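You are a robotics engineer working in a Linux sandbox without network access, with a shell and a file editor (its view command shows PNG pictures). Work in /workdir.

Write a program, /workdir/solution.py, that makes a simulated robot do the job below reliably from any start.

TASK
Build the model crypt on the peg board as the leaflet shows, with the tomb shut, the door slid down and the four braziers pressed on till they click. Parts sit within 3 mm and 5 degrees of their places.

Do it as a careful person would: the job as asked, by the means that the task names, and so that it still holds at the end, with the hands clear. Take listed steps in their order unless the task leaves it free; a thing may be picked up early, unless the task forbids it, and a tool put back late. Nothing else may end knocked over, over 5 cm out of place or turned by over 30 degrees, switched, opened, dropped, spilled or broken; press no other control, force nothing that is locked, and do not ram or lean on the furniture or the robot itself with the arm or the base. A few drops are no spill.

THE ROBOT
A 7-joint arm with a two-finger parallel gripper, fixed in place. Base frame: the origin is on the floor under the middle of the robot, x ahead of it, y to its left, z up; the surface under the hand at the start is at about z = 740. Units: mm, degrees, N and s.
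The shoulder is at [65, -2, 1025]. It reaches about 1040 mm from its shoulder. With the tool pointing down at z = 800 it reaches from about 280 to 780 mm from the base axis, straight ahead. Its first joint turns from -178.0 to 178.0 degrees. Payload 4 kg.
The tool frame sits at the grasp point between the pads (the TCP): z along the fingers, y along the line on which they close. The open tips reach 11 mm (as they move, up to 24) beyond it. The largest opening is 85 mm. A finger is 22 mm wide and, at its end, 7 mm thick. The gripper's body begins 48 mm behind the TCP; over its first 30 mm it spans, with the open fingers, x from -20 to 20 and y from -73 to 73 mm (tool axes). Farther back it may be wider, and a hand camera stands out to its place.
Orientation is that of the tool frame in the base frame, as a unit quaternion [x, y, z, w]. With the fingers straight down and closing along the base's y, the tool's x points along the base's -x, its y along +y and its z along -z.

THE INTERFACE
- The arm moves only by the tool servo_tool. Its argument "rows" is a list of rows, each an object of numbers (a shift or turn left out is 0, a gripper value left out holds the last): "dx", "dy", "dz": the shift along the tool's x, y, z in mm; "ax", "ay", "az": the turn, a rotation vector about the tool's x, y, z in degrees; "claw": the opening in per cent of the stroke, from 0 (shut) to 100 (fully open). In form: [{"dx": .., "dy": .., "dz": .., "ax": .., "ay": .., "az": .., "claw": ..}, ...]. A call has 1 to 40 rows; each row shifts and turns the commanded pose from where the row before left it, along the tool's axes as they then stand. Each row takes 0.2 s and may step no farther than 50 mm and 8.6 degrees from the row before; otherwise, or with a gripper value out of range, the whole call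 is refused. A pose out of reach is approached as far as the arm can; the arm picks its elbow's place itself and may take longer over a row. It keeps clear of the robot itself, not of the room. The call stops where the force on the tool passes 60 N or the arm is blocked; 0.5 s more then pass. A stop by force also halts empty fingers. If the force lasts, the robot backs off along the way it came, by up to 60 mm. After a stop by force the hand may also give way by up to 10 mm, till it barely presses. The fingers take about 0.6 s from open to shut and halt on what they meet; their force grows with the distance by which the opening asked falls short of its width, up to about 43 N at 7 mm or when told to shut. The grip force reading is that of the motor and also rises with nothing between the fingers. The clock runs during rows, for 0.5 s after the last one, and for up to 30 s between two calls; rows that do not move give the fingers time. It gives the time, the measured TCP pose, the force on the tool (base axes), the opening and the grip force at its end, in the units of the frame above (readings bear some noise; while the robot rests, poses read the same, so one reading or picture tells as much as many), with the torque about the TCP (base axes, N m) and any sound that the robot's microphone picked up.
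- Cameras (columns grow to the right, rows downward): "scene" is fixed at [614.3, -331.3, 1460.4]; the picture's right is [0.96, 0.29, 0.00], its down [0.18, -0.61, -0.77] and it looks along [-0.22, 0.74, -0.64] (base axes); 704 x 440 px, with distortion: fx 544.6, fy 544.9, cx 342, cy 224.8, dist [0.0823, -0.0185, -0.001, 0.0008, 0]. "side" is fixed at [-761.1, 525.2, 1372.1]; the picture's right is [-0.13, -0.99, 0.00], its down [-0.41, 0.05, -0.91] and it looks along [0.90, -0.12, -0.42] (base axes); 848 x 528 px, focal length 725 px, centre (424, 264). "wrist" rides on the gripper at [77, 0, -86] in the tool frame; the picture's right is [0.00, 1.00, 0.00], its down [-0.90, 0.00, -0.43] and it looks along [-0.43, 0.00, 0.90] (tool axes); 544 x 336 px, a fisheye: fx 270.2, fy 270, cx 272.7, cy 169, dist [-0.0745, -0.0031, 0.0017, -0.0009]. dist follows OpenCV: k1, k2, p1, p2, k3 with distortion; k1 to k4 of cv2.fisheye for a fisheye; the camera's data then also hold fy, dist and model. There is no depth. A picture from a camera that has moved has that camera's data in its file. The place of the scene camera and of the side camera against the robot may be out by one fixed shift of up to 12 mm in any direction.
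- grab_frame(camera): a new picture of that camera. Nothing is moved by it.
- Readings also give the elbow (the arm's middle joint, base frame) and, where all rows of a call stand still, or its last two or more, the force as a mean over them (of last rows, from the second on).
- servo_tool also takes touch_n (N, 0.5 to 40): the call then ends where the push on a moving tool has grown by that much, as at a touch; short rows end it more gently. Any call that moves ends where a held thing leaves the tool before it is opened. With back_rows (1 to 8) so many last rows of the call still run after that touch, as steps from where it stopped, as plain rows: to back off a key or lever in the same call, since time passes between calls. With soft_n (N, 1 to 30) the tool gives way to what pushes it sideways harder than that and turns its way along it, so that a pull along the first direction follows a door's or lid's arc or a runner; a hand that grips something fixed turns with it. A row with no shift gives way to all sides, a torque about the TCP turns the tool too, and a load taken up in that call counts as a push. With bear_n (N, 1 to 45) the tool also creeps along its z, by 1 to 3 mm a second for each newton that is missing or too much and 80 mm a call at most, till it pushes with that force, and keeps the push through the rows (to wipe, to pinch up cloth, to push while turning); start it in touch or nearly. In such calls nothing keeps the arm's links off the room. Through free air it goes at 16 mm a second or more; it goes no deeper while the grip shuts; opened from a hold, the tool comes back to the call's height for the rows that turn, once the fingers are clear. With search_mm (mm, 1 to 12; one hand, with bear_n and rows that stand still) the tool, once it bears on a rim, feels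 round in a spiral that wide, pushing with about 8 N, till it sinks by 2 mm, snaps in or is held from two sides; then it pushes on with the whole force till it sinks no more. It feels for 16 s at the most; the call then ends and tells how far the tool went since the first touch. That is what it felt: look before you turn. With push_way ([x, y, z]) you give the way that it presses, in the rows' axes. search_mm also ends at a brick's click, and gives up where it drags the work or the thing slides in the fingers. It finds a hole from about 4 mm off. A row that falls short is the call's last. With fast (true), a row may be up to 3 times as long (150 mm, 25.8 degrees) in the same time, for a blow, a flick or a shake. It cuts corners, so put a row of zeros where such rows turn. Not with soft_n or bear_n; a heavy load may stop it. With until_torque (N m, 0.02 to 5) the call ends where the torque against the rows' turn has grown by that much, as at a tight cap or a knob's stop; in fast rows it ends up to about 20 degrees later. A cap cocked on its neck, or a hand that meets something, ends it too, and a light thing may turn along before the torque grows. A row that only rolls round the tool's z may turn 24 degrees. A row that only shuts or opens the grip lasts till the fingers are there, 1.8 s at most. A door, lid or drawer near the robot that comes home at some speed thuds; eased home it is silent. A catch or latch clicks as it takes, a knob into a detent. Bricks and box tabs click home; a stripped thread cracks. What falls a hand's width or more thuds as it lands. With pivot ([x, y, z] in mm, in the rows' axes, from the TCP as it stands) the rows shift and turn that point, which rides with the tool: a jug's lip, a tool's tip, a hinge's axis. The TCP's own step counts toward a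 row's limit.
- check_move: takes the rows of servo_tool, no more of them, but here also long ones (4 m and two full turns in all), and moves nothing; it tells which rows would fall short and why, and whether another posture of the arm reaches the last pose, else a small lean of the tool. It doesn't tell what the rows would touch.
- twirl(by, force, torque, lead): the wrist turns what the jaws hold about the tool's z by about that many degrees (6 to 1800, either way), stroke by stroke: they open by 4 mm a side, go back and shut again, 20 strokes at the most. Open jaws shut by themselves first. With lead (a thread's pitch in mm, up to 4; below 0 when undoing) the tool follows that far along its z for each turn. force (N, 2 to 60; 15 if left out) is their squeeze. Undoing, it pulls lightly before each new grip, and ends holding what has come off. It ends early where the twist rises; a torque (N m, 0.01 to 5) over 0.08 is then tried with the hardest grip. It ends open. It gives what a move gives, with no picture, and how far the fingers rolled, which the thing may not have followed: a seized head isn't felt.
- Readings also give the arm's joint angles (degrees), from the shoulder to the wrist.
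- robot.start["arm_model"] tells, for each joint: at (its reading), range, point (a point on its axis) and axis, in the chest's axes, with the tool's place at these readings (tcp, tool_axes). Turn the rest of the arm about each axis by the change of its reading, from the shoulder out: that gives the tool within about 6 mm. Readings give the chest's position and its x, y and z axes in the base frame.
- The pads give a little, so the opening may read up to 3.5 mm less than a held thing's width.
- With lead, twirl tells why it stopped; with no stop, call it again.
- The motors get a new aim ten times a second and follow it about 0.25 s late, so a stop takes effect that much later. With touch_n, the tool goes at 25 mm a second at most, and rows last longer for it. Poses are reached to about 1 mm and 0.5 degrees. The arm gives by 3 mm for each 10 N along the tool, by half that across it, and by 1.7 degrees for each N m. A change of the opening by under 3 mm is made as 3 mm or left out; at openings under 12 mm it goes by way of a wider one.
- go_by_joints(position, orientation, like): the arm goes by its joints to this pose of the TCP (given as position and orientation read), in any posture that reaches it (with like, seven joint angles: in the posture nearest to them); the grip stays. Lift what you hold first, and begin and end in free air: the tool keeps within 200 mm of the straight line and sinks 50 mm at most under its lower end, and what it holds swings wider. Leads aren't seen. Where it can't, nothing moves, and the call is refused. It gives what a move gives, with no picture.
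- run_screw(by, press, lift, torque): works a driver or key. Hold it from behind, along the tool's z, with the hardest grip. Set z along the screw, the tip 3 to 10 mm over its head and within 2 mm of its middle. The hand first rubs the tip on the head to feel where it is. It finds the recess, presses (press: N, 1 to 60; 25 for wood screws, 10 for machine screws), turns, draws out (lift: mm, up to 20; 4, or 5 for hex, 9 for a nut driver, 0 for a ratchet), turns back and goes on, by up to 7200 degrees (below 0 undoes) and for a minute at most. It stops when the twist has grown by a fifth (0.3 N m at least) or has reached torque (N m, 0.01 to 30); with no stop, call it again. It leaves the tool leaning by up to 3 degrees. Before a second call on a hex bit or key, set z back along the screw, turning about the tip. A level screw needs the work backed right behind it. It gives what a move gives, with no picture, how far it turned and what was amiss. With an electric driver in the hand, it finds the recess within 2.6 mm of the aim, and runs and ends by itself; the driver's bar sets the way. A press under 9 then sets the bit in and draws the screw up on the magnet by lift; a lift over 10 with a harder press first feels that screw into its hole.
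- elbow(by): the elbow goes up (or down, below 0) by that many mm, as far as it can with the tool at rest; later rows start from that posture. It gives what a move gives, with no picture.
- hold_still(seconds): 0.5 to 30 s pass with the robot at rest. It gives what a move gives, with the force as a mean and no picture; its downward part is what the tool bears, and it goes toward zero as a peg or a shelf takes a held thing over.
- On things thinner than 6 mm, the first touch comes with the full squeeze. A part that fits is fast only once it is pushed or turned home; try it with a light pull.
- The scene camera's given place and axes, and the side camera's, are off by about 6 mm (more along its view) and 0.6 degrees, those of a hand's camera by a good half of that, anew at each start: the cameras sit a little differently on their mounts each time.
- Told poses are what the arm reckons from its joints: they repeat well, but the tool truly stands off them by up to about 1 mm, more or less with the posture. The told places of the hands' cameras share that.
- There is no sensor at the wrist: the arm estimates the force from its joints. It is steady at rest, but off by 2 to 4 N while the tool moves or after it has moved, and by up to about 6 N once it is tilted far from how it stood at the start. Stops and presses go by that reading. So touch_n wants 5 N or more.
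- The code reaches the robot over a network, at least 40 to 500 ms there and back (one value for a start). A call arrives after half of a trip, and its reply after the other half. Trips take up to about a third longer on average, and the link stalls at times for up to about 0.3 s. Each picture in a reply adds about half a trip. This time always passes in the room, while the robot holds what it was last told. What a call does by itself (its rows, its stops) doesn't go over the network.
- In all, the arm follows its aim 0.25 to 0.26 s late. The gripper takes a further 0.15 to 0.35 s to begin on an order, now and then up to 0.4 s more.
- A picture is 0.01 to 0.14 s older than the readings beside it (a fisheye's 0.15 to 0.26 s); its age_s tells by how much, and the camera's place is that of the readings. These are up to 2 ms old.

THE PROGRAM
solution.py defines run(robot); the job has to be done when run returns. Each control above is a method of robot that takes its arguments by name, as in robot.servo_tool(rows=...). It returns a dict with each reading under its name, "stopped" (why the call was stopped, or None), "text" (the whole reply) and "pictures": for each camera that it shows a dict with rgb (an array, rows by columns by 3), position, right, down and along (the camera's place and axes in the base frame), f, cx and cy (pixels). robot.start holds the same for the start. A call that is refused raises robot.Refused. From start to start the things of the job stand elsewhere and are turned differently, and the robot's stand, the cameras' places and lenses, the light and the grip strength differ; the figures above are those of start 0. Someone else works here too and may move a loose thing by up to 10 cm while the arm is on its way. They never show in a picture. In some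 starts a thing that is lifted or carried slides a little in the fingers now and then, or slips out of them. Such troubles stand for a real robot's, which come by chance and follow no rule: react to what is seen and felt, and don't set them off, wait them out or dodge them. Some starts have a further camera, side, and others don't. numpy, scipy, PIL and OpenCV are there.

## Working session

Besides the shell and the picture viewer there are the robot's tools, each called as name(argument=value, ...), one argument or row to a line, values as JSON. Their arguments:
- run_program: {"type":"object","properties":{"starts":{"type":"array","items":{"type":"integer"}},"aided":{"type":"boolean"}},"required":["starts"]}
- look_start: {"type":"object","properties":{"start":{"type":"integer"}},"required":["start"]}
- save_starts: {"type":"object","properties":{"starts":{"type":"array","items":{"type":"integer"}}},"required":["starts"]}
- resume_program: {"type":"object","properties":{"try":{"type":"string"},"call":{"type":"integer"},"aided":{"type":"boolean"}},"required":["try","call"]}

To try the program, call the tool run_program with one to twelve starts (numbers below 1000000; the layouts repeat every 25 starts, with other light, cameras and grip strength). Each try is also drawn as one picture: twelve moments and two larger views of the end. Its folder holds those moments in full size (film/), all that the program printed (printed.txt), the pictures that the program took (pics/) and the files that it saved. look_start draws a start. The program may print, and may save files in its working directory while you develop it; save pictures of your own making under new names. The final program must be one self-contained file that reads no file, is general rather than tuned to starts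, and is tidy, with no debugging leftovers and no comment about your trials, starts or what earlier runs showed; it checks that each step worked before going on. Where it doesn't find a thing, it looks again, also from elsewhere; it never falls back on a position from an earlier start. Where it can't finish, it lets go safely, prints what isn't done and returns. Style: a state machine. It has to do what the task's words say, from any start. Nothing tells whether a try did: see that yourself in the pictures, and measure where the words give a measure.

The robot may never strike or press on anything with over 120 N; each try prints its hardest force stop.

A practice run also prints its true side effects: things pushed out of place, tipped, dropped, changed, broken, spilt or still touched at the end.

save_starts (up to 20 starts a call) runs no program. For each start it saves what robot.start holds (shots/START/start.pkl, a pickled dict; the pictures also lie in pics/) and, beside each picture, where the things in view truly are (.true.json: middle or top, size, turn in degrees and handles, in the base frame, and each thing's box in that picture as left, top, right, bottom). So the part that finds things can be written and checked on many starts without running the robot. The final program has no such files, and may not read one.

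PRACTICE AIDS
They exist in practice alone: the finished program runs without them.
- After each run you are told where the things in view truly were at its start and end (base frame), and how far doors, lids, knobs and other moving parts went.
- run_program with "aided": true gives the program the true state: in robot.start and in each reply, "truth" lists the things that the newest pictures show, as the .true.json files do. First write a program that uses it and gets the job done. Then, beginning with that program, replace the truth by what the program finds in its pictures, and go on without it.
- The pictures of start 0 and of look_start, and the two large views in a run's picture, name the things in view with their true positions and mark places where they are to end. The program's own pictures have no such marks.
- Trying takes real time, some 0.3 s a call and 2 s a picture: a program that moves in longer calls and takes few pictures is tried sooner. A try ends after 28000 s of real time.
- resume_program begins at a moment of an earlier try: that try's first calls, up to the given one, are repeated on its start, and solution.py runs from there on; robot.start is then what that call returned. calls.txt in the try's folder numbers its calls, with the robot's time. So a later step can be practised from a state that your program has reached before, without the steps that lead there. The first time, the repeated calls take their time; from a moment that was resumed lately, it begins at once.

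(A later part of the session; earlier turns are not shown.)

View /workdir/v/a.png

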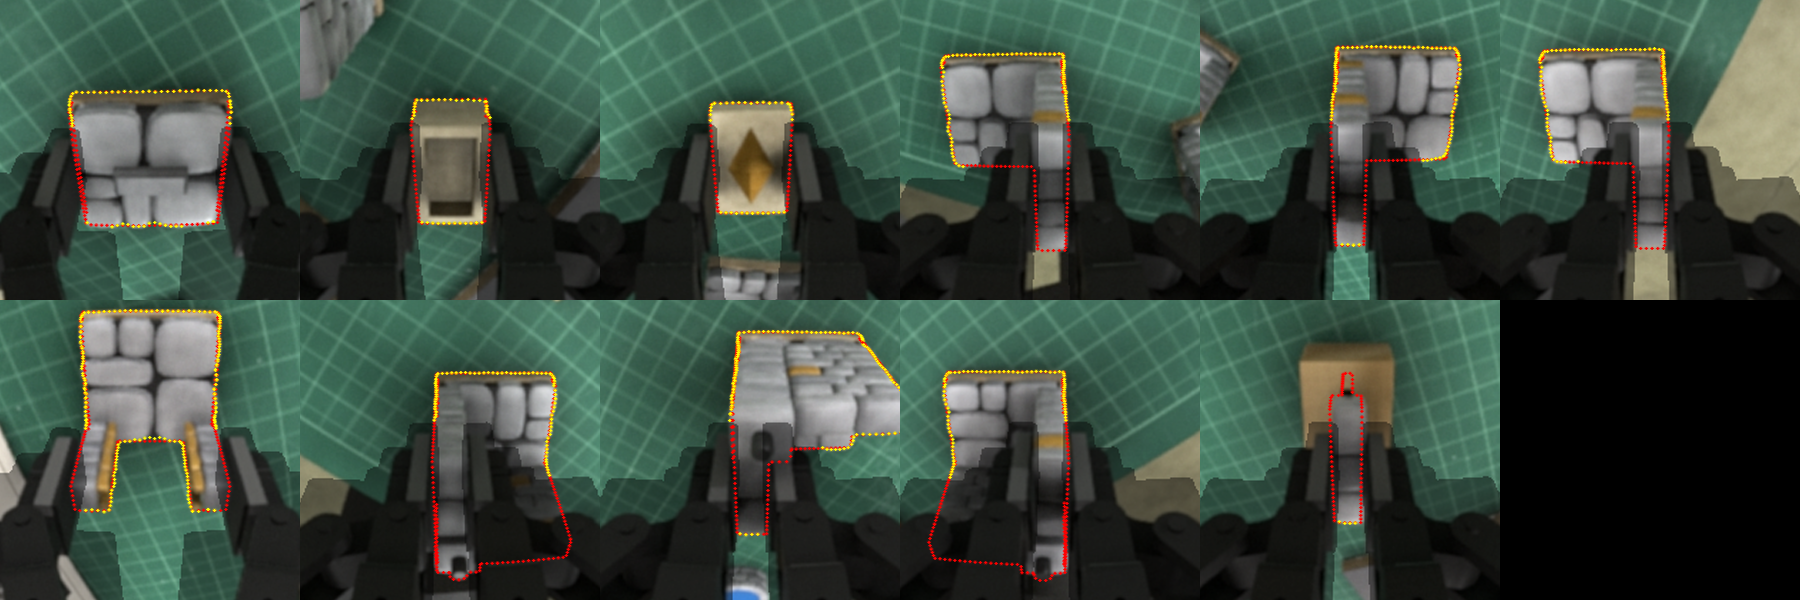

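```bash
cd /workdir && ls && wc -l src/* && cat src/00_head.py src/10_models.py src/15_hand.py
```

```text
cal.pkl
cal0.npy
cal0.py
crop.py
dev.py
exp
geo.py
ortho.py
pics
prog.py
runs
shots
solution.py
src
start0
truth.py
v
worlds.pkl
  157 src/00_head.py
  102 src/10_models.py
   30 src/15_hand.py
  167 src/20_view.py
   52 src/30_board.py
   48 src/35_track.py
  228 src/40_survey.py
   55 src/45_world.py
  839 total
"""Builds the model crypt on the peg board, step by step as its leaflet shows.

The hand's camera finds the parts by their outlines against the green mat. A planner
picks a grasp that is clear both where a part lies and where it belongs, and sets the
part down in between when there is none. Every step is checked by sight and by feel.
Lengths are in mm, angles in degrees, forces in N.
"""
import itertools
from collections import namedtuple

import cv2
import numpy as np
from scipy.optimize import least_squares
from scipy.spatial import ConvexHull
from scipy.spatial.transform import Rotation


# ---------------------------------------------------------------- poses and shapes

def pose(x=0.0, y=0.0, z=0.0, yaw=0.0, pitch=0.0, roll=0.0):
    """A 4 x 4 transform: a shift, then turns about z, y and x."""
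    angles = np.radians([yaw, pitch, roll])
    (cz, cy, cx), (sz, sy, sx) = np.cos(angles), np.sin(angles)
    return np.array([[cz * cy, cz * sy * sx - sz * cx, cz * sy * cx + sz * sx, x],
                     [sz * cy, sz * sy * sx + cz * cx, sz * sy * cx - cz * sx, y],
                     [-sy, cy * sx, cy * cx, z],
                     [0.0, 0.0, 0.0, 1.0]])


def to_pose(vector):
    """The transform for a shift and a rotation vector."""
    frame = np.eye(4)
    frame[:3, :3] = cv2.Rodrigues(np.radians(vector[3:]))[0]
    frame[:3, 3] = vector[:3]
    return frame


def to_vector(frame):
    """The shift and the rotation vector of a transform."""
    return np.r_[frame[:3, 3], Rotation.from_matrix(frame[:3, :3]).as_rotvec(degrees=True)]


def inverse(frame):
    return np.linalg.inv(frame)


def apply(frame, points):
    return np.asarray(points, float) @ frame[:3, :3].T + frame[:3, 3]


def distance(a, b):
    """How far apart two poses are, and by what angle they differ."""
    step = to_vector(inverse(a) @ b)
    return np.linalg.norm(step[:3]), np.linalg.norm(step[3:])


def unit(vectors):
    return vectors / np.maximum(np.linalg.norm(vectors, axis=-1, keepdims=True), 1e-12)


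class Solid:
    """A convex piece of a thing, given by its corners."""

    def __init__(self, corners, material):
        self.corners = np.asarray(corners, float)
        self.material = material
        self.planes = np.unique(ConvexHull(self.corners).equations.round(5), axis=0)
        low, high = self.corners.min(0), self.corners.max(0)
        self.centre, self.half = (low + high) / 2, (high - low) / 2
        self.radius = np.linalg.norm(self.half)

    def cast(self, origin, rays):
        """The distance at which each ray meets the solid; infinite for a miss."""
        depth = np.full(len(rays), np.inf)
        toward = self.centre - origin
        near = np.flatnonzero(rays @ toward > np.sqrt(max(toward @ toward - self.radius ** 2, 0)))
        slope = rays[near] @ self.planes[:, :3].T
        slope[np.abs(slope) < 1e-9] = 1e-9
        reach = -(self.planes[:, :3] @ origin + self.planes[:, 3]) / slope
        enter = np.where(slope < 0, reach, 0).max(1)
        leave = np.where(slope > 0, reach, np.inf).min(1)
        depth[near] = np.where(enter < leave, enter, np.inf)
        return depth

    def rim(self, origin, spacing):
        """Points along the outline seen from origin, each with its outward direction."""
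        along = unit(self.centre - origin)
        across = unit(np.cross(along, [0.31, 0.52, 0.05]))
        rays = self.corners - origin
        flat = rays @ np.array([across, np.cross(along, across)]).T / np.maximum(rays @ along, 1)[:, None]
        ring = self.corners[cv2.convexHull(np.float32(flat * 1e3), returnPoints=False)[:, 0]]
        sides = np.roll(ring, -1, 0) - ring
        outward = unit(np.cross(ring - origin, sides))
        outward *= np.sign(np.sum(outward * (ring - self.corners.mean(0)), 1))[:, None]
        lengths = np.linalg.norm(sides, axis=1)
        ends = np.cumsum(lengths)
        marks = np.arange(spacing / 2, ends[-1], spacing)
        side = np.searchsorted(ends, marks)
        share = 1 - (ends[side] - marks) / lengths[side]
        return ring[side] + share[:, None] * sides[side], outward[side]


def block(xs, ys, zs, material='stone'):
    return Solid(list(itertools.product(xs, ys, zs)), material)


def drum(radii, heights, material, x=0.0, y=0.0):
    """An upright round solid with the given radius at each height."""
    turn = np.linspace(0, 2 * np.pi, 16, endpoint=False)
    return Solid([(x + r * np.cos(a), y + r * np.sin(a), z) for r, z in zip(radii, heights) for a in turn],
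                 material)


def cast(solids, frame, origin, rays):
    """For each ray the distance to the nearest of the posed solids, and that solid's number."""
    origin, rays = apply(inverse(frame), origin), rays @ frame[:3, :3]
    depths = np.array([solid.cast(origin, rays) for solid in solids])
    return depths.min(0), depths.argmin(0)


class Boxes:
    """Oriented boxes, for telling whether things would touch."""

    def __init__(self, frames, halves):
        self.frames, self.halves = np.reshape(frames, (-1, 4, 4)), np.reshape(halves, (-1, 3))

    @staticmethod
    def around(solids, margin=0.0):
        return Boxes([pose(*s.centre) for s in solids], [s.half + margin for s in solids])

    @staticmethod
    def join(groups):
        return Boxes(np.concatenate([g.frames for g in groups]), np.concatenate([g.halves for g in groups]))

    def at(self, frames):
        """The boxes carried to one pose, or to each of several."""
        frames = np.reshape(frames, (-1, 1, 4, 4))
        return Boxes(frames @ self.frames, np.tile(self.halves, (len(frames), 1)))

    def bounds(self):
        return self.frames[:, :3, 3], np.einsum('nij,nj->ni', np.abs(self.frames[:, :3, :3]), self.halves)

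    def gap(self, other, enough=10.0):
        """The least gap to the other boxes, up to enough; below zero where they overlap."""
        (mine, my_size), (theirs, their_size) = self.bounds(), other.bounds()
        a, b = np.nonzero(np.all(np.abs(mine[:, None] - theirs) < my_size[:, None] + their_size + enough, 2))
        if not len(a):
            return enough
        axes_a, axes_b = (f[:, :3, :3].transpose(0, 2, 1) for f in (self.frames[a], other.frames[b]))
        crossed = np.cross(axes_a[:, :, None], axes_b[:, None]).reshape(-1, 9, 3)
        axes = np.concatenate([axes_a, axes_b, unit(crossed + 1e-7 * axes_a[:, :1])], 1)
        apart = np.abs(np.einsum('nkj,nj->nk', axes, theirs[b] - mine[a]))
        for own, halves in ((axes_a, self.halves[a]), (axes_b, other.halves[b])):
            apart -= np.einsum('nki,ni->nk', np.abs(axes @ own.transpose(0, 2, 1)), halves)
        return min(enough, apart.max(1).min())


# ---------------------------------------------------------------- the kit

EDGE = 25.4          # half a tile
PITCH = 51.8         # from peg to peg
WALL_Y = 19.9        # the middle of a tile's wall
PIN = 17.4           # a corner's pin, from the middle of its tile
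BOARD_HEIGHT = 14.0
BASE, STONES, THICK = (-EDGE, EDGE), (-24.7, 24.7), (15.1, 25.0)

TILE = [block(BASE, BASE, (0, 5), 'wood'), block(STONES, STONES, (5, 11.6))]
STAND = [block((-27.5, 27.5), (-18, 18), (-4, 20), 'wood')]
PEGS = np.array([(i * PITCH, j * PITCH, 3.6) for i in (-1, 0, 1) for j in (-1, 0, 1)])
BOARD = [block((-92, 92), (-104, 92), (-BOARD_HEIGHT, 0), 'board'),
         block((-19, 19), (-103, -78), (0, 5)), block((-19, 19), (-91, -78), (5, 10))]
BOARD += [block((x - 6.5, x + 6.5), (y - 6.5, y + 6.5), (0, 5.5), 'cream') for x, y, _ in PEGS]

SOLIDS = {
    'floor': TILE + [block((-4.2, 4.2), (-11, 11), (11, 18))],
    'wall': TILE + [block(STONES, THICK, (11, 63))],
    'doorway': TILE + [block((side * 17, side * 24.2), (14.6, 25.2), (11, 52.5)) for side in (-1, 1)]
    + [block((side * 13.2, side * 17), (14.6, 25.2), (11, 52)) for side in (-1, 1)],
    'corner': TILE + [block((-25, 24.7), THICK, (11, 63)), block((-25, -15.1), (-24.7, 25), (11, 63)),
                      block((-25.1, -9.4), (9.4, 25.1), (11, 67)), drum((3, 3), (67, 74), 'stone', -PIN, PIN)],
    'tomb': [block((-12, 12), (-21, 21), (0, 3), 'cream')]
    + [block((side * 8, side * 12), (-21, 21), (3, 18), 'cream') for side in (-1, 1)]
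    + [block((-8, 8), (side * 17, side * 21), (3, 18), 'cream') for side in (-1, 1)],
    'lid': [block((-7.5, 7.5), (-16.5, 16.5), (0, 4.3), 'cream'), block((-13, 13), (-22, 22), (4.3, 10.3), 'cream'),
            Solid([(-7.5, 0, 10.3), (7.5, 0, 10.3), (0, -16, 10.3), (0, 16, 10.3), (0, 0, 13)], 'gold')],
    'door': [block((-15, 15), (-2, 2), (0, 40), 'plank'), block((-24.2, 24.2), (-4.9, 4.9), (40, 50.2))],
    'brazier': [drum((8, 8), (0, 11), 'black'), drum((8, 9, 9), (11, 15, 16.6), 'black'),
                drum((7.8, 6, 0.5), (16.6, 20, 29), 'flame')],
}
IN_STAND = pose(z=4)

Slot = namedtuple('Slot', 'kind x y z yaw')    # on the board: its origin is the centre peg, the doorstep is at -y
SLOTS = [Slot('floor', 0, 0, 0, 0), Slot('tomb', 0, 0, 13, 0), Slot('lid', 0, 0, 27.1, 0),
         Slot('wall', 0, PITCH, 0, 0), Slot('wall', -PITCH, 0, 0, 90), Slot('wall', PITCH, 0, 0, -90),
         Slot('doorway', 0, -PITCH, 0, 180),
         Slot('corner', -PITCH, PITCH, 0, 0), Slot('corner', -PITCH, -PITCH, 0, 90),
         Slot('corner', PITCH, -PITCH, 0, 180), Slot('corner', PITCH, PITCH, 0, -90),
         Slot('door', 0, -PITCH - WALL_Y, 13, 0)]
SLOTS += [Slot('brazier', i * (PITCH + PIN), j * (PITCH + PIN), 67, 0) for i in (-1, 1) for j in (-1, 1)]
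FLOOR_JOINTS = np.array([(x, -10.6, 12) for x in range(7, 23, 2)] + [(9.5, -y, 12) for y in range(13, 23, 2)])

# Log ratios of red and blue to green and log brightness against the mat: their means, then their spreads.
MATERIALS = {
    'stone': ((0.0, 0.0, 0.25), (0.07, 0.08, 0.6)),
    'board': ((0.0, 0.02, -0.25), (0.07, 0.07, 0.3)),
    'cream': ((0.04, -0.16, 0.45), (0.08, 0.08, 0.6)),
    'wood': ((0.09, -0.28, 0.1), (0.15, 0.14, 0.6)),
    'gold': ((0.16, -0.52, 0.3), (0.15, 0.25, 0.6)),
    'plank': ((0.22, -0.33, -0.8), (0.15, 0.2, 0.5)),
    'black': ((-0.02, -0.06, -0.55), (0.17, 0.17, 0.45)),
    'flame': ((0.47, -0.72, 0.15), (0.22, 0.3, 0.5)),
}


def resting_poses(kind):
    """The ways in which a part can lie on a table at z = 0, its usual one first."""
    if kind == 'brazier':
        return [pose(z=9, pitch=84) @ pose(z=-14.5), pose()]
    solids = SOLIDS[kind]
    middle = np.average([s.centre for s in solids], 0, [s.half.prod() for s in solids])
    hull = ConvexHull(np.concatenate([s.corners for s in solids]))
    rests = [pose()]
    for plane in sorted(hull.equations, key=lambda p: -p[:3] @ middle - p[3]):
        down, height = plane[:3], -plane[:3] @ middle - plane[3]
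        foot = middle + height * down
        if (hull.equations @ np.r_[foot, 1]).max() < 0.1 and all(rest[2, :3] @ down > -0.99 for rest in rests):
            rest = np.eye(4)
            rest[:3, :3] = Rotation.align_vectors([[0, 0, -1]], [down])[0].as_matrix()
            rests.append(pose(z=height) @ rest @ pose(*-middle))
    return rests


class Thing:
    """Something on the table: its solids, their pose, and the room to leave round them."""

    def __init__(self, solids, frame, margin):
        self.solids, self.pose, self.margin = solids, frame, margin

    @property
    def place(self):
        return apply(self.pose, np.mean([s.centre for s in self.solids], 0))

    def boxes(self):
        return Boxes.around(self.solids, self.margin).at(self.pose)


class Part(Thing):
    """A loose part of the kit; an upright door comes with the stand that holds it."""

    def __init__(self, kind, frame, quality=0.0):
        self.kind, self.quality = kind, quality
        self.in_stand = kind == 'door' and frame[2, 2] > 0.95
        super().__init__(SOLIDS[kind] + (STAND if self.in_stand else []), frame, 2.5)


USUAL_RESTS = [(kind, IN_STAND if kind == 'door' else resting_poses(kind)[0]) for kind in SOLIDS]
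FALLEN_RESTS = [(kind, rest) for kind in SOLIDS for rest in resting_poses(kind)[1:]]


# ---------------------------------------------------------------- the hand and the arm

CAMERA = pose(77, 0, -86, pitch=-25.45)    # in the tool's frame; it looks along its z
SHOULDER = np.array([60.0, 0.0, 1024.8])
UPPER_ARM, FOREARM, HAND = 420.8, 314.3, 309.5


def bearing(point):
    """The direction in which the shoulder sees a point."""
    return np.degrees(np.arctan2(point[1] - SHOULDER[1], point[0] - SHOULDER[0]))


def tip_reach(opening):
    """How far the finger tips stand out beyond the grasp point."""
    return np.sqrt(57.15 ** 2 - (opening / 2 - 4.9) ** 2) - 33.0


def finger_solids(opening):
    """Pads, their carriers and the links of both fingers, in the tool's frame."""
    face, tip = opening / 2, tip_reach(opening)
    solids = []
    for side in (-1, 1):
        for width, inner, outer, back, front in ((11, 0, 7.5, 38, 0), (13.5, 3, 14, 45, 19), (19.5, 1, 15, 58, 37),
                                                 (14, 10, 33, 60, 36)):
            solids.append(block((-width, width), (side * (face + inner), side * (face + outer)),
                                (tip - back, tip - front), 'black'))
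        solids.append(block((-20, 20), (side * 8, side * (62 + opening / 8)), (-95, tip - 56), 'black'))
    return solids
```

```bash
cd /workdir && cat src/20_view.py src/30_board.py src/35_track.py
```

```text
# ---------------------------------------------------------------- seeing

MAT_COLOUR = np.float32([66, 110, 91])
BLOOM = 1.35    # pixels by which an edge spreads to its darker side, per unit of log brightness


def colour_features(rgb):
    red, green, blue = np.moveaxis(np.log(np.float32(rgb) + 8), -1, 0)
    return np.stack([red - green, blue - green, green - np.log(MAT_COLOUR[1] + 8)], -1)


def likeness(features, material):
    mean, spread = MATERIALS[material]
    return np.exp(-0.5 * np.sum(((features - mean) / spread) ** 2, -1))


class View:
    """A picture of the hand's fisheye camera, with its colours balanced on the mat."""

    def __init__(self, picture, tool, opening, correction):
        self.focal = np.array([picture['f'], picture['fy']])
        self.middle = np.array([picture['cx'], picture['cy']])
        self.lens = np.r_[np.asarray(picture['dist'])[::-1], 1.0]
        self.told = pose(*picture['position'])
        axes = np.transpose([picture[name] for name in ('right', 'down', 'along')])
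        self.told[:3, :3] = Rotation.from_matrix(axes).as_matrix()
        self.tool = tool
        self.correct(correction)

        rgb = np.float32(picture['rgb'])
        red, green, blue = cv2.split(rgb)
        sure = (red < 0.75 * green) & (blue < green) & (blue > 0.6 * green) & (green > 30)
        self.rgb = rgb * MAT_COLOUR / np.median(rgb[sure], 0) if sure.sum() > 1000 else rgb
        red, green, blue = cv2.split(self.rgb)
        self.light = np.log(0.3 * red + 0.6 * green + 0.1 * blue + 8)
        self.green = green - 0.6 * red - 0.4 * blue
        self.matness = np.minimum(self.green / 0.31, (green - red) / 0.4) / (green + 12)

        mat = np.uint8(self.matness > 0.45)
        self.into_mat = cv2.distanceTransform(mat, cv2.DIST_L2, 3) - cv2.distanceTransform(1 - mat, cv2.DIST_L2, 3)
        self.colour = colour_features(self.rgb)

        rows, columns = np.indices(red.shape)
        inside = np.hypot(columns - self.middle[0], rows - self.middle[1]) < 0.97 * self.focal[0]
        self.open = np.float32(inside & (self.mask(finger_solids(opening), tool, 2) == 0))

    def correct(self, correction):
        self.pose = self.told @ correction
        self.origin = self.pose[:3, 3]

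    def project(self, points):
        local = (np.asarray(points) - self.origin) @ self.pose[:3, :3]
        radius = np.hypot(local[..., 0], local[..., 1]) + 1e-9
        angle = np.minimum(np.arctan2(radius, local[..., 2]), 1.7)
        scale = angle * np.polyval(self.lens, angle ** 2) / radius
        return local[..., :2] * scale[..., None] * self.focal + self.middle

    def rays(self, pixels):
        flat = (np.asarray(pixels, float) - self.middle) / self.focal
        angle = radius = np.linalg.norm(flat, axis=-1) + 1e-9
        for _ in range(6):
            angle = radius / np.polyval(self.lens, angle ** 2)
        local = np.concatenate([flat * (np.sin(angle) / radius)[..., None], np.cos(angle)[..., None]], -1)
        return local @ self.pose[:3, :3].T

    @staticmethod
    def sample(image, pixels):
        """The image's values at a list or a grid of pixel places; zero outside it."""
        grid = np.float32(pixels if pixels.ndim == 3 else pixels[None])
        values = cv2.remap(image, grid[..., 0], grid[..., 1], cv2.INTER_LINEAR)
        return values if pixels.ndim == 3 else values[0]

    def shows(self, points):
        """Whether the points lie in the picture and clear of the fingers."""
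        return self.sample(self.open, self.project(points)) > 0.99

    def mask(self, solids, frame, grow=0):
        """The pixels that the posed solids cover, grown or shrunk by some pixels."""
        image = np.zeros(self.green.shape, np.uint8)
        origin = apply(inverse(frame), self.origin)
        for solid in solids:
            ring = self.project(apply(frame, solid.rim(origin, max(1.0, solid.radius / 40))[0]))
            cv2.fillPoly(image, [np.int32(np.round(ring * 8))], 1, shift=3)
        kernel = cv2.getStructuringElement(cv2.MORPH_ELLIPSE, (2 * abs(grow) + 1,) * 2)
        return (cv2.dilate if grow > 0 else cv2.erode)(image, kernel)

    def faces(self, solids, frame, most):
        """Up to so many pixels within a posed thing, with the point and the solid that each shows."""
        pixels = np.argwhere(self.mask(solids, frame, -1) * self.open)[:, ::-1]
        pixels = pixels[::len(pixels) // most + 1]
        rays = self.rays(pixels)
        depth, number = cast(solids, frame, self.origin, rays)
        hit = np.isfinite(depth)
        return pixels[hit], self.origin + rays[hit] * depth[hit, None], number[hit]

    def outline(self, solids, frame, spacing):
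        """The outline of a posed thing: points in its own frame, their pixels and outward normals."""
        origin = apply(inverse(frame), self.origin)
        points, outward = (np.concatenate(c) for c in zip(*(solid.rim(origin, spacing) for solid in solids)))
        free = np.isinf(cast(solids, np.eye(4), origin, unit(points + outward - origin))[0])
        points, outward = points[free], outward[free]
        pixels = self.project(apply(frame, points))
        return points, pixels, unit(self.project(apply(frame, points + 0.2 * outward)) - pixels)

    def mat_edges(self, pixels, normals, reach):
        """How far out along each normal the mat begins (nan if not within reach), and where it can be seen."""
        offsets = np.arange(-2 * np.ceil(reach) - 6, 2 * np.ceil(reach) + 7) / 2
        grid = pixels[:, None] + offsets[:, None] * normals[:, None]
        mat, green, clear = self.sample(self.matness, grid) > 0.4, self.sample(self.green, grid), \
            self.sample(self.open, grid) > 0.99
        begins = ~mat[:, 5:-7] & mat[:, 6:-6] & ~mat[:, 2:-10] & mat[:, 9:-3] & clear[:, :-12] & clear[:, 12:]
        nearest = np.where(begins, np.abs(offsets[6:-6]), np.inf).argmin(1)
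        each = np.arange(len(pixels))
        window = green[each[:, None], nearest[:, None] + np.arange(12)]
        inner, outer = window[:, :2].mean(1), window[:, -2:].mean(1)
        rise = np.clip((window - inner[:, None]) / np.maximum(outer - inner, 1)[:, None], -0.2, 1.2)
        found = offsets[nearest + 11] + 0.25 - 0.5 * rise.sum(1)
        light = self.sample(self.light, pixels[:, None] + (found[:, None] + [-2.2, 2.2])[..., None] * normals[:, None])
        found -= BLOOM * (light[:, 0] - light[:, 1])
        middle = len(offsets) // 2
        return np.where(begins[each, nearest] & (outer - inner > 6), found, np.nan), \
            clear[:, middle - 6] & clear[:, middle + 6]


Fit = namedtuple('Fit', 'pose share doubt')
FLAT = np.array([4.0, 4.0, 0, 0, 0, 8.0])    # the freedom of a thing that lies on the table


def fit_outline(views, solids, frame, freedom, reaches=(5, 2.5, 1.5, 1.2), pivot=None, spacing=2.0):
    """Moves a thing till its outline lies on the edge of the mat in all views.

    freedom tells how far it may plausibly shift and turn in the axes of pivot. The result has
    the share of the visible outline that matched, and the doubt left in each of those six ways.
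    """
    pivot = pose(*frame[:3, 3]) if pivot is None else pivot
    base, freedom, state = inverse(pivot) @ frame, np.asarray(freedom, float), np.zeros(6)
    loose = np.flatnonzero(freedom)
    share, doubt = 0.0, freedom.copy()
    for reach in reaches:
        matches, visible = [], 0
        for view in views:
            scale = view.focal[0] / np.linalg.norm(frame[:3, 3] - view.origin)
            points, pixels, normals = view.outline(solids, frame, spacing)
            offsets, clear = view.mat_edges(pixels, normals, max(reach * scale, 1.5))
            good = np.isfinite(offsets)
            matches.append((view, points[good], (pixels + offsets[:, None] * normals)[good], normals[good]))
            visible += clear.sum()

        def misses(vector):
            placed = pivot @ to_pose(vector) @ base
            return np.concatenate([np.sum((view.project(apply(placed, points)) - targets) * normals, 1)
                                   for view, points, targets, normals in matches])

        for _ in range(3):
            miss = misses(state)
            if len(miss) < 8:
                return Fit(frame, 0.0, freedom)
            slopes = np.transpose([misses(state + 0.01 * np.eye(6)[k]) - miss for k in loose]) / 0.01
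            weights = 0.5 / (1 + (miss / max(0.6, 0.4 * reach)) ** 2)
            normal = slopes.T @ (slopes * weights[:, None]) + np.diag(freedom[loose] ** -2)
            state[loose] -= np.linalg.solve(normal, slopes.T @ (miss * weights) + state[loose] / freedom[loose] ** 2)
        frame = pivot @ to_pose(state) @ base
        share = np.sum(np.abs(misses(state)) < 1.5) / max(visible, 1)
        doubt[loose] = np.sqrt(np.diag(np.linalg.inv(normal)))
    return Fit(frame, share, doubt)


def surface(view, image, frame, half, step):
    """An image resampled on a square in the x-y plane of a pose, with the square's x and y."""
    axis = np.arange(-half, half + step / 2, step)
    x, y = np.meshgrid(axis, axis)
    return view.sample(image, view.project(apply(frame, np.stack([x, y, 0 * x], -1)))), x, y


def peg_pixels(view, board):
    """The pegs that a view shows well, and the pixels at which it shows them."""
    warmth = view.rgb[..., 0] - view.rgb[..., 2]
    found = []
    for peg in PEGS:
        frame = board @ pose(*peg)
        ray = view.origin - frame[:3, 3]
        if np.linalg.norm(ray) > 560 or unit(ray)[2] < 0.7:
            continue
        for half in (22, 14):
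            patch, x, y = surface(view, warmth, frame, half, 0.5)
            ground, top = np.percentile(patch, [40, 97])
            weights = np.clip(((patch - ground) / max(top - ground, 15) - 0.3) / 0.4, 0, 1) + 1e-9
            frame = frame @ pose(np.average(x, weights=weights), np.average(y, weights=weights))
        if 100 < weights.sum() / 4 < 280 and surface(view, view.open, frame, 12, 2)[0].min() > 0.99:
            found.append((peg, view.project(frame[:3, 3])))
    return np.reshape([f[0] for f in found], (-1, 3)), np.reshape([f[1] for f in found], (-1, 2))


def calibrate(views, board):
    """Finds from the pegs both how the camera sits on its mount and where the board is.

    Returns the camera's correction and the board's pose, or None if the pegs don't agree. The board's
    wider margin tells the side of the doorstep.
    """
    state = np.zeros(10)
    expected = np.array([5, 5, 5, 0.6, 0.6, 0.6, 20, 20, 0.5, 10])

    def misses(vector):
        placed, parts = board @ pose(*vector[6:]), [0.3 * vector / expected]
        for view, (pegs, pixels) in zip(views, seen):
            view.correct(to_pose(vector[:6]))
            parts.append((view.project(apply(placed, pegs)) - pixels).ravel())
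        return np.concatenate(parts)

    for _ in range(2):
        seen = [peg_pixels(view, board @ pose(*state[6:])) for view in views]
        state = least_squares(misses, state, loss='soft_l1', f_scale=0.3).x
        miss = np.abs(misses(state)[10:])
    if sum(len(pegs) >= 4 for pegs, _ in seen) < 4 or np.median(miss) > 0.6:
        return None
    turns = [board @ pose(*state[6:]) @ pose(yaw=yaw) for yaw in (0, 90, 180, 270)]
    return to_pose(state[:6]), max(turns, key=lambda f: fit_outline(views, BOARD[:1], f, FLAT / 5, (2,)).share)


class Appearance:
    """How a part looked as it was gripped, for telling later how it sits in the fingers."""

    def __init__(self, view, solids, frame):
        pixels, points, _ = view.faces(solids, frame, 2500)
        self.points = apply(inverse(frame), points)
        self.patches = np.unique(pixels // 14 @ [1, 1000], return_inverse=True)[1]
        self.colours = view.colour[pixels[:, 1], pixels[:, 0]]

    def details(self, colours, weights):
        """Colours less the mean of their patch, which leaves out the shading that comes and goes."""
        means = np.transpose([np.bincount(self.patches, weights * channel) for channel in colours.T])
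        means /= np.bincount(self.patches, weights)[:, None] + 1e-6
        return unit(((colours - means[self.patches]) * weights[:, None]).ravel())

    def difference(self, view, frame):
        pixels = view.project(apply(frame, self.points))
        weights = view.sample(view.open, pixels)
        return self.details(view.sample(view.colour, pixels), weights) - self.details(self.colours, weights)

    def match(self, view, frame):
        """The correlation between the view and how the part should look at a pose."""
        if len(self.points) < 30 or view.shows(apply(frame, self.points)).mean() < 0.4:
            return 0.0
        return 1 - 0.5 * np.sum(self.difference(view, frame) ** 2)

    def follow(self, view, grasp, opening):
        """The grasp that the view shows, from the one last known, and how well it matches."""
        pads = pose(z=tip_reach(opening) - 8)

        def slid(vector):
            return pads @ pose(vector[0], vector[3], vector[1], pitch=vector[2]) @ inverse(pads) @ inverse(grasp)

        def refined(start):
            def misses(vector):
                return np.r_[self.difference(view, view.tool @ slid(vector)), vector * (0.012, 0.012, 0.008, 0.2)]
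            vector = least_squares(lambda v: misses(v - 100), start + 100, diff_step=0.002, max_nfev=15).x - 100
            return self.match(view, view.tool @ slid(vector)), tuple(vector)

        best = refined(np.zeros(4))
        if best[0] < 0.8:
            starts = np.array(list(itertools.product(range(-12, 13, 2), range(-9, 16, 3), (-16, -8, 0, 8, 16), [0])))
            order = np.argsort([-self.match(view, view.tool @ slid(start)) for start in starts])
            other = max(refined(starts[k]) for k in order[:4])
            best = other if other[0] > best[0] + 0.1 else best
        return inverse(slid(best[1])), best[0]
```

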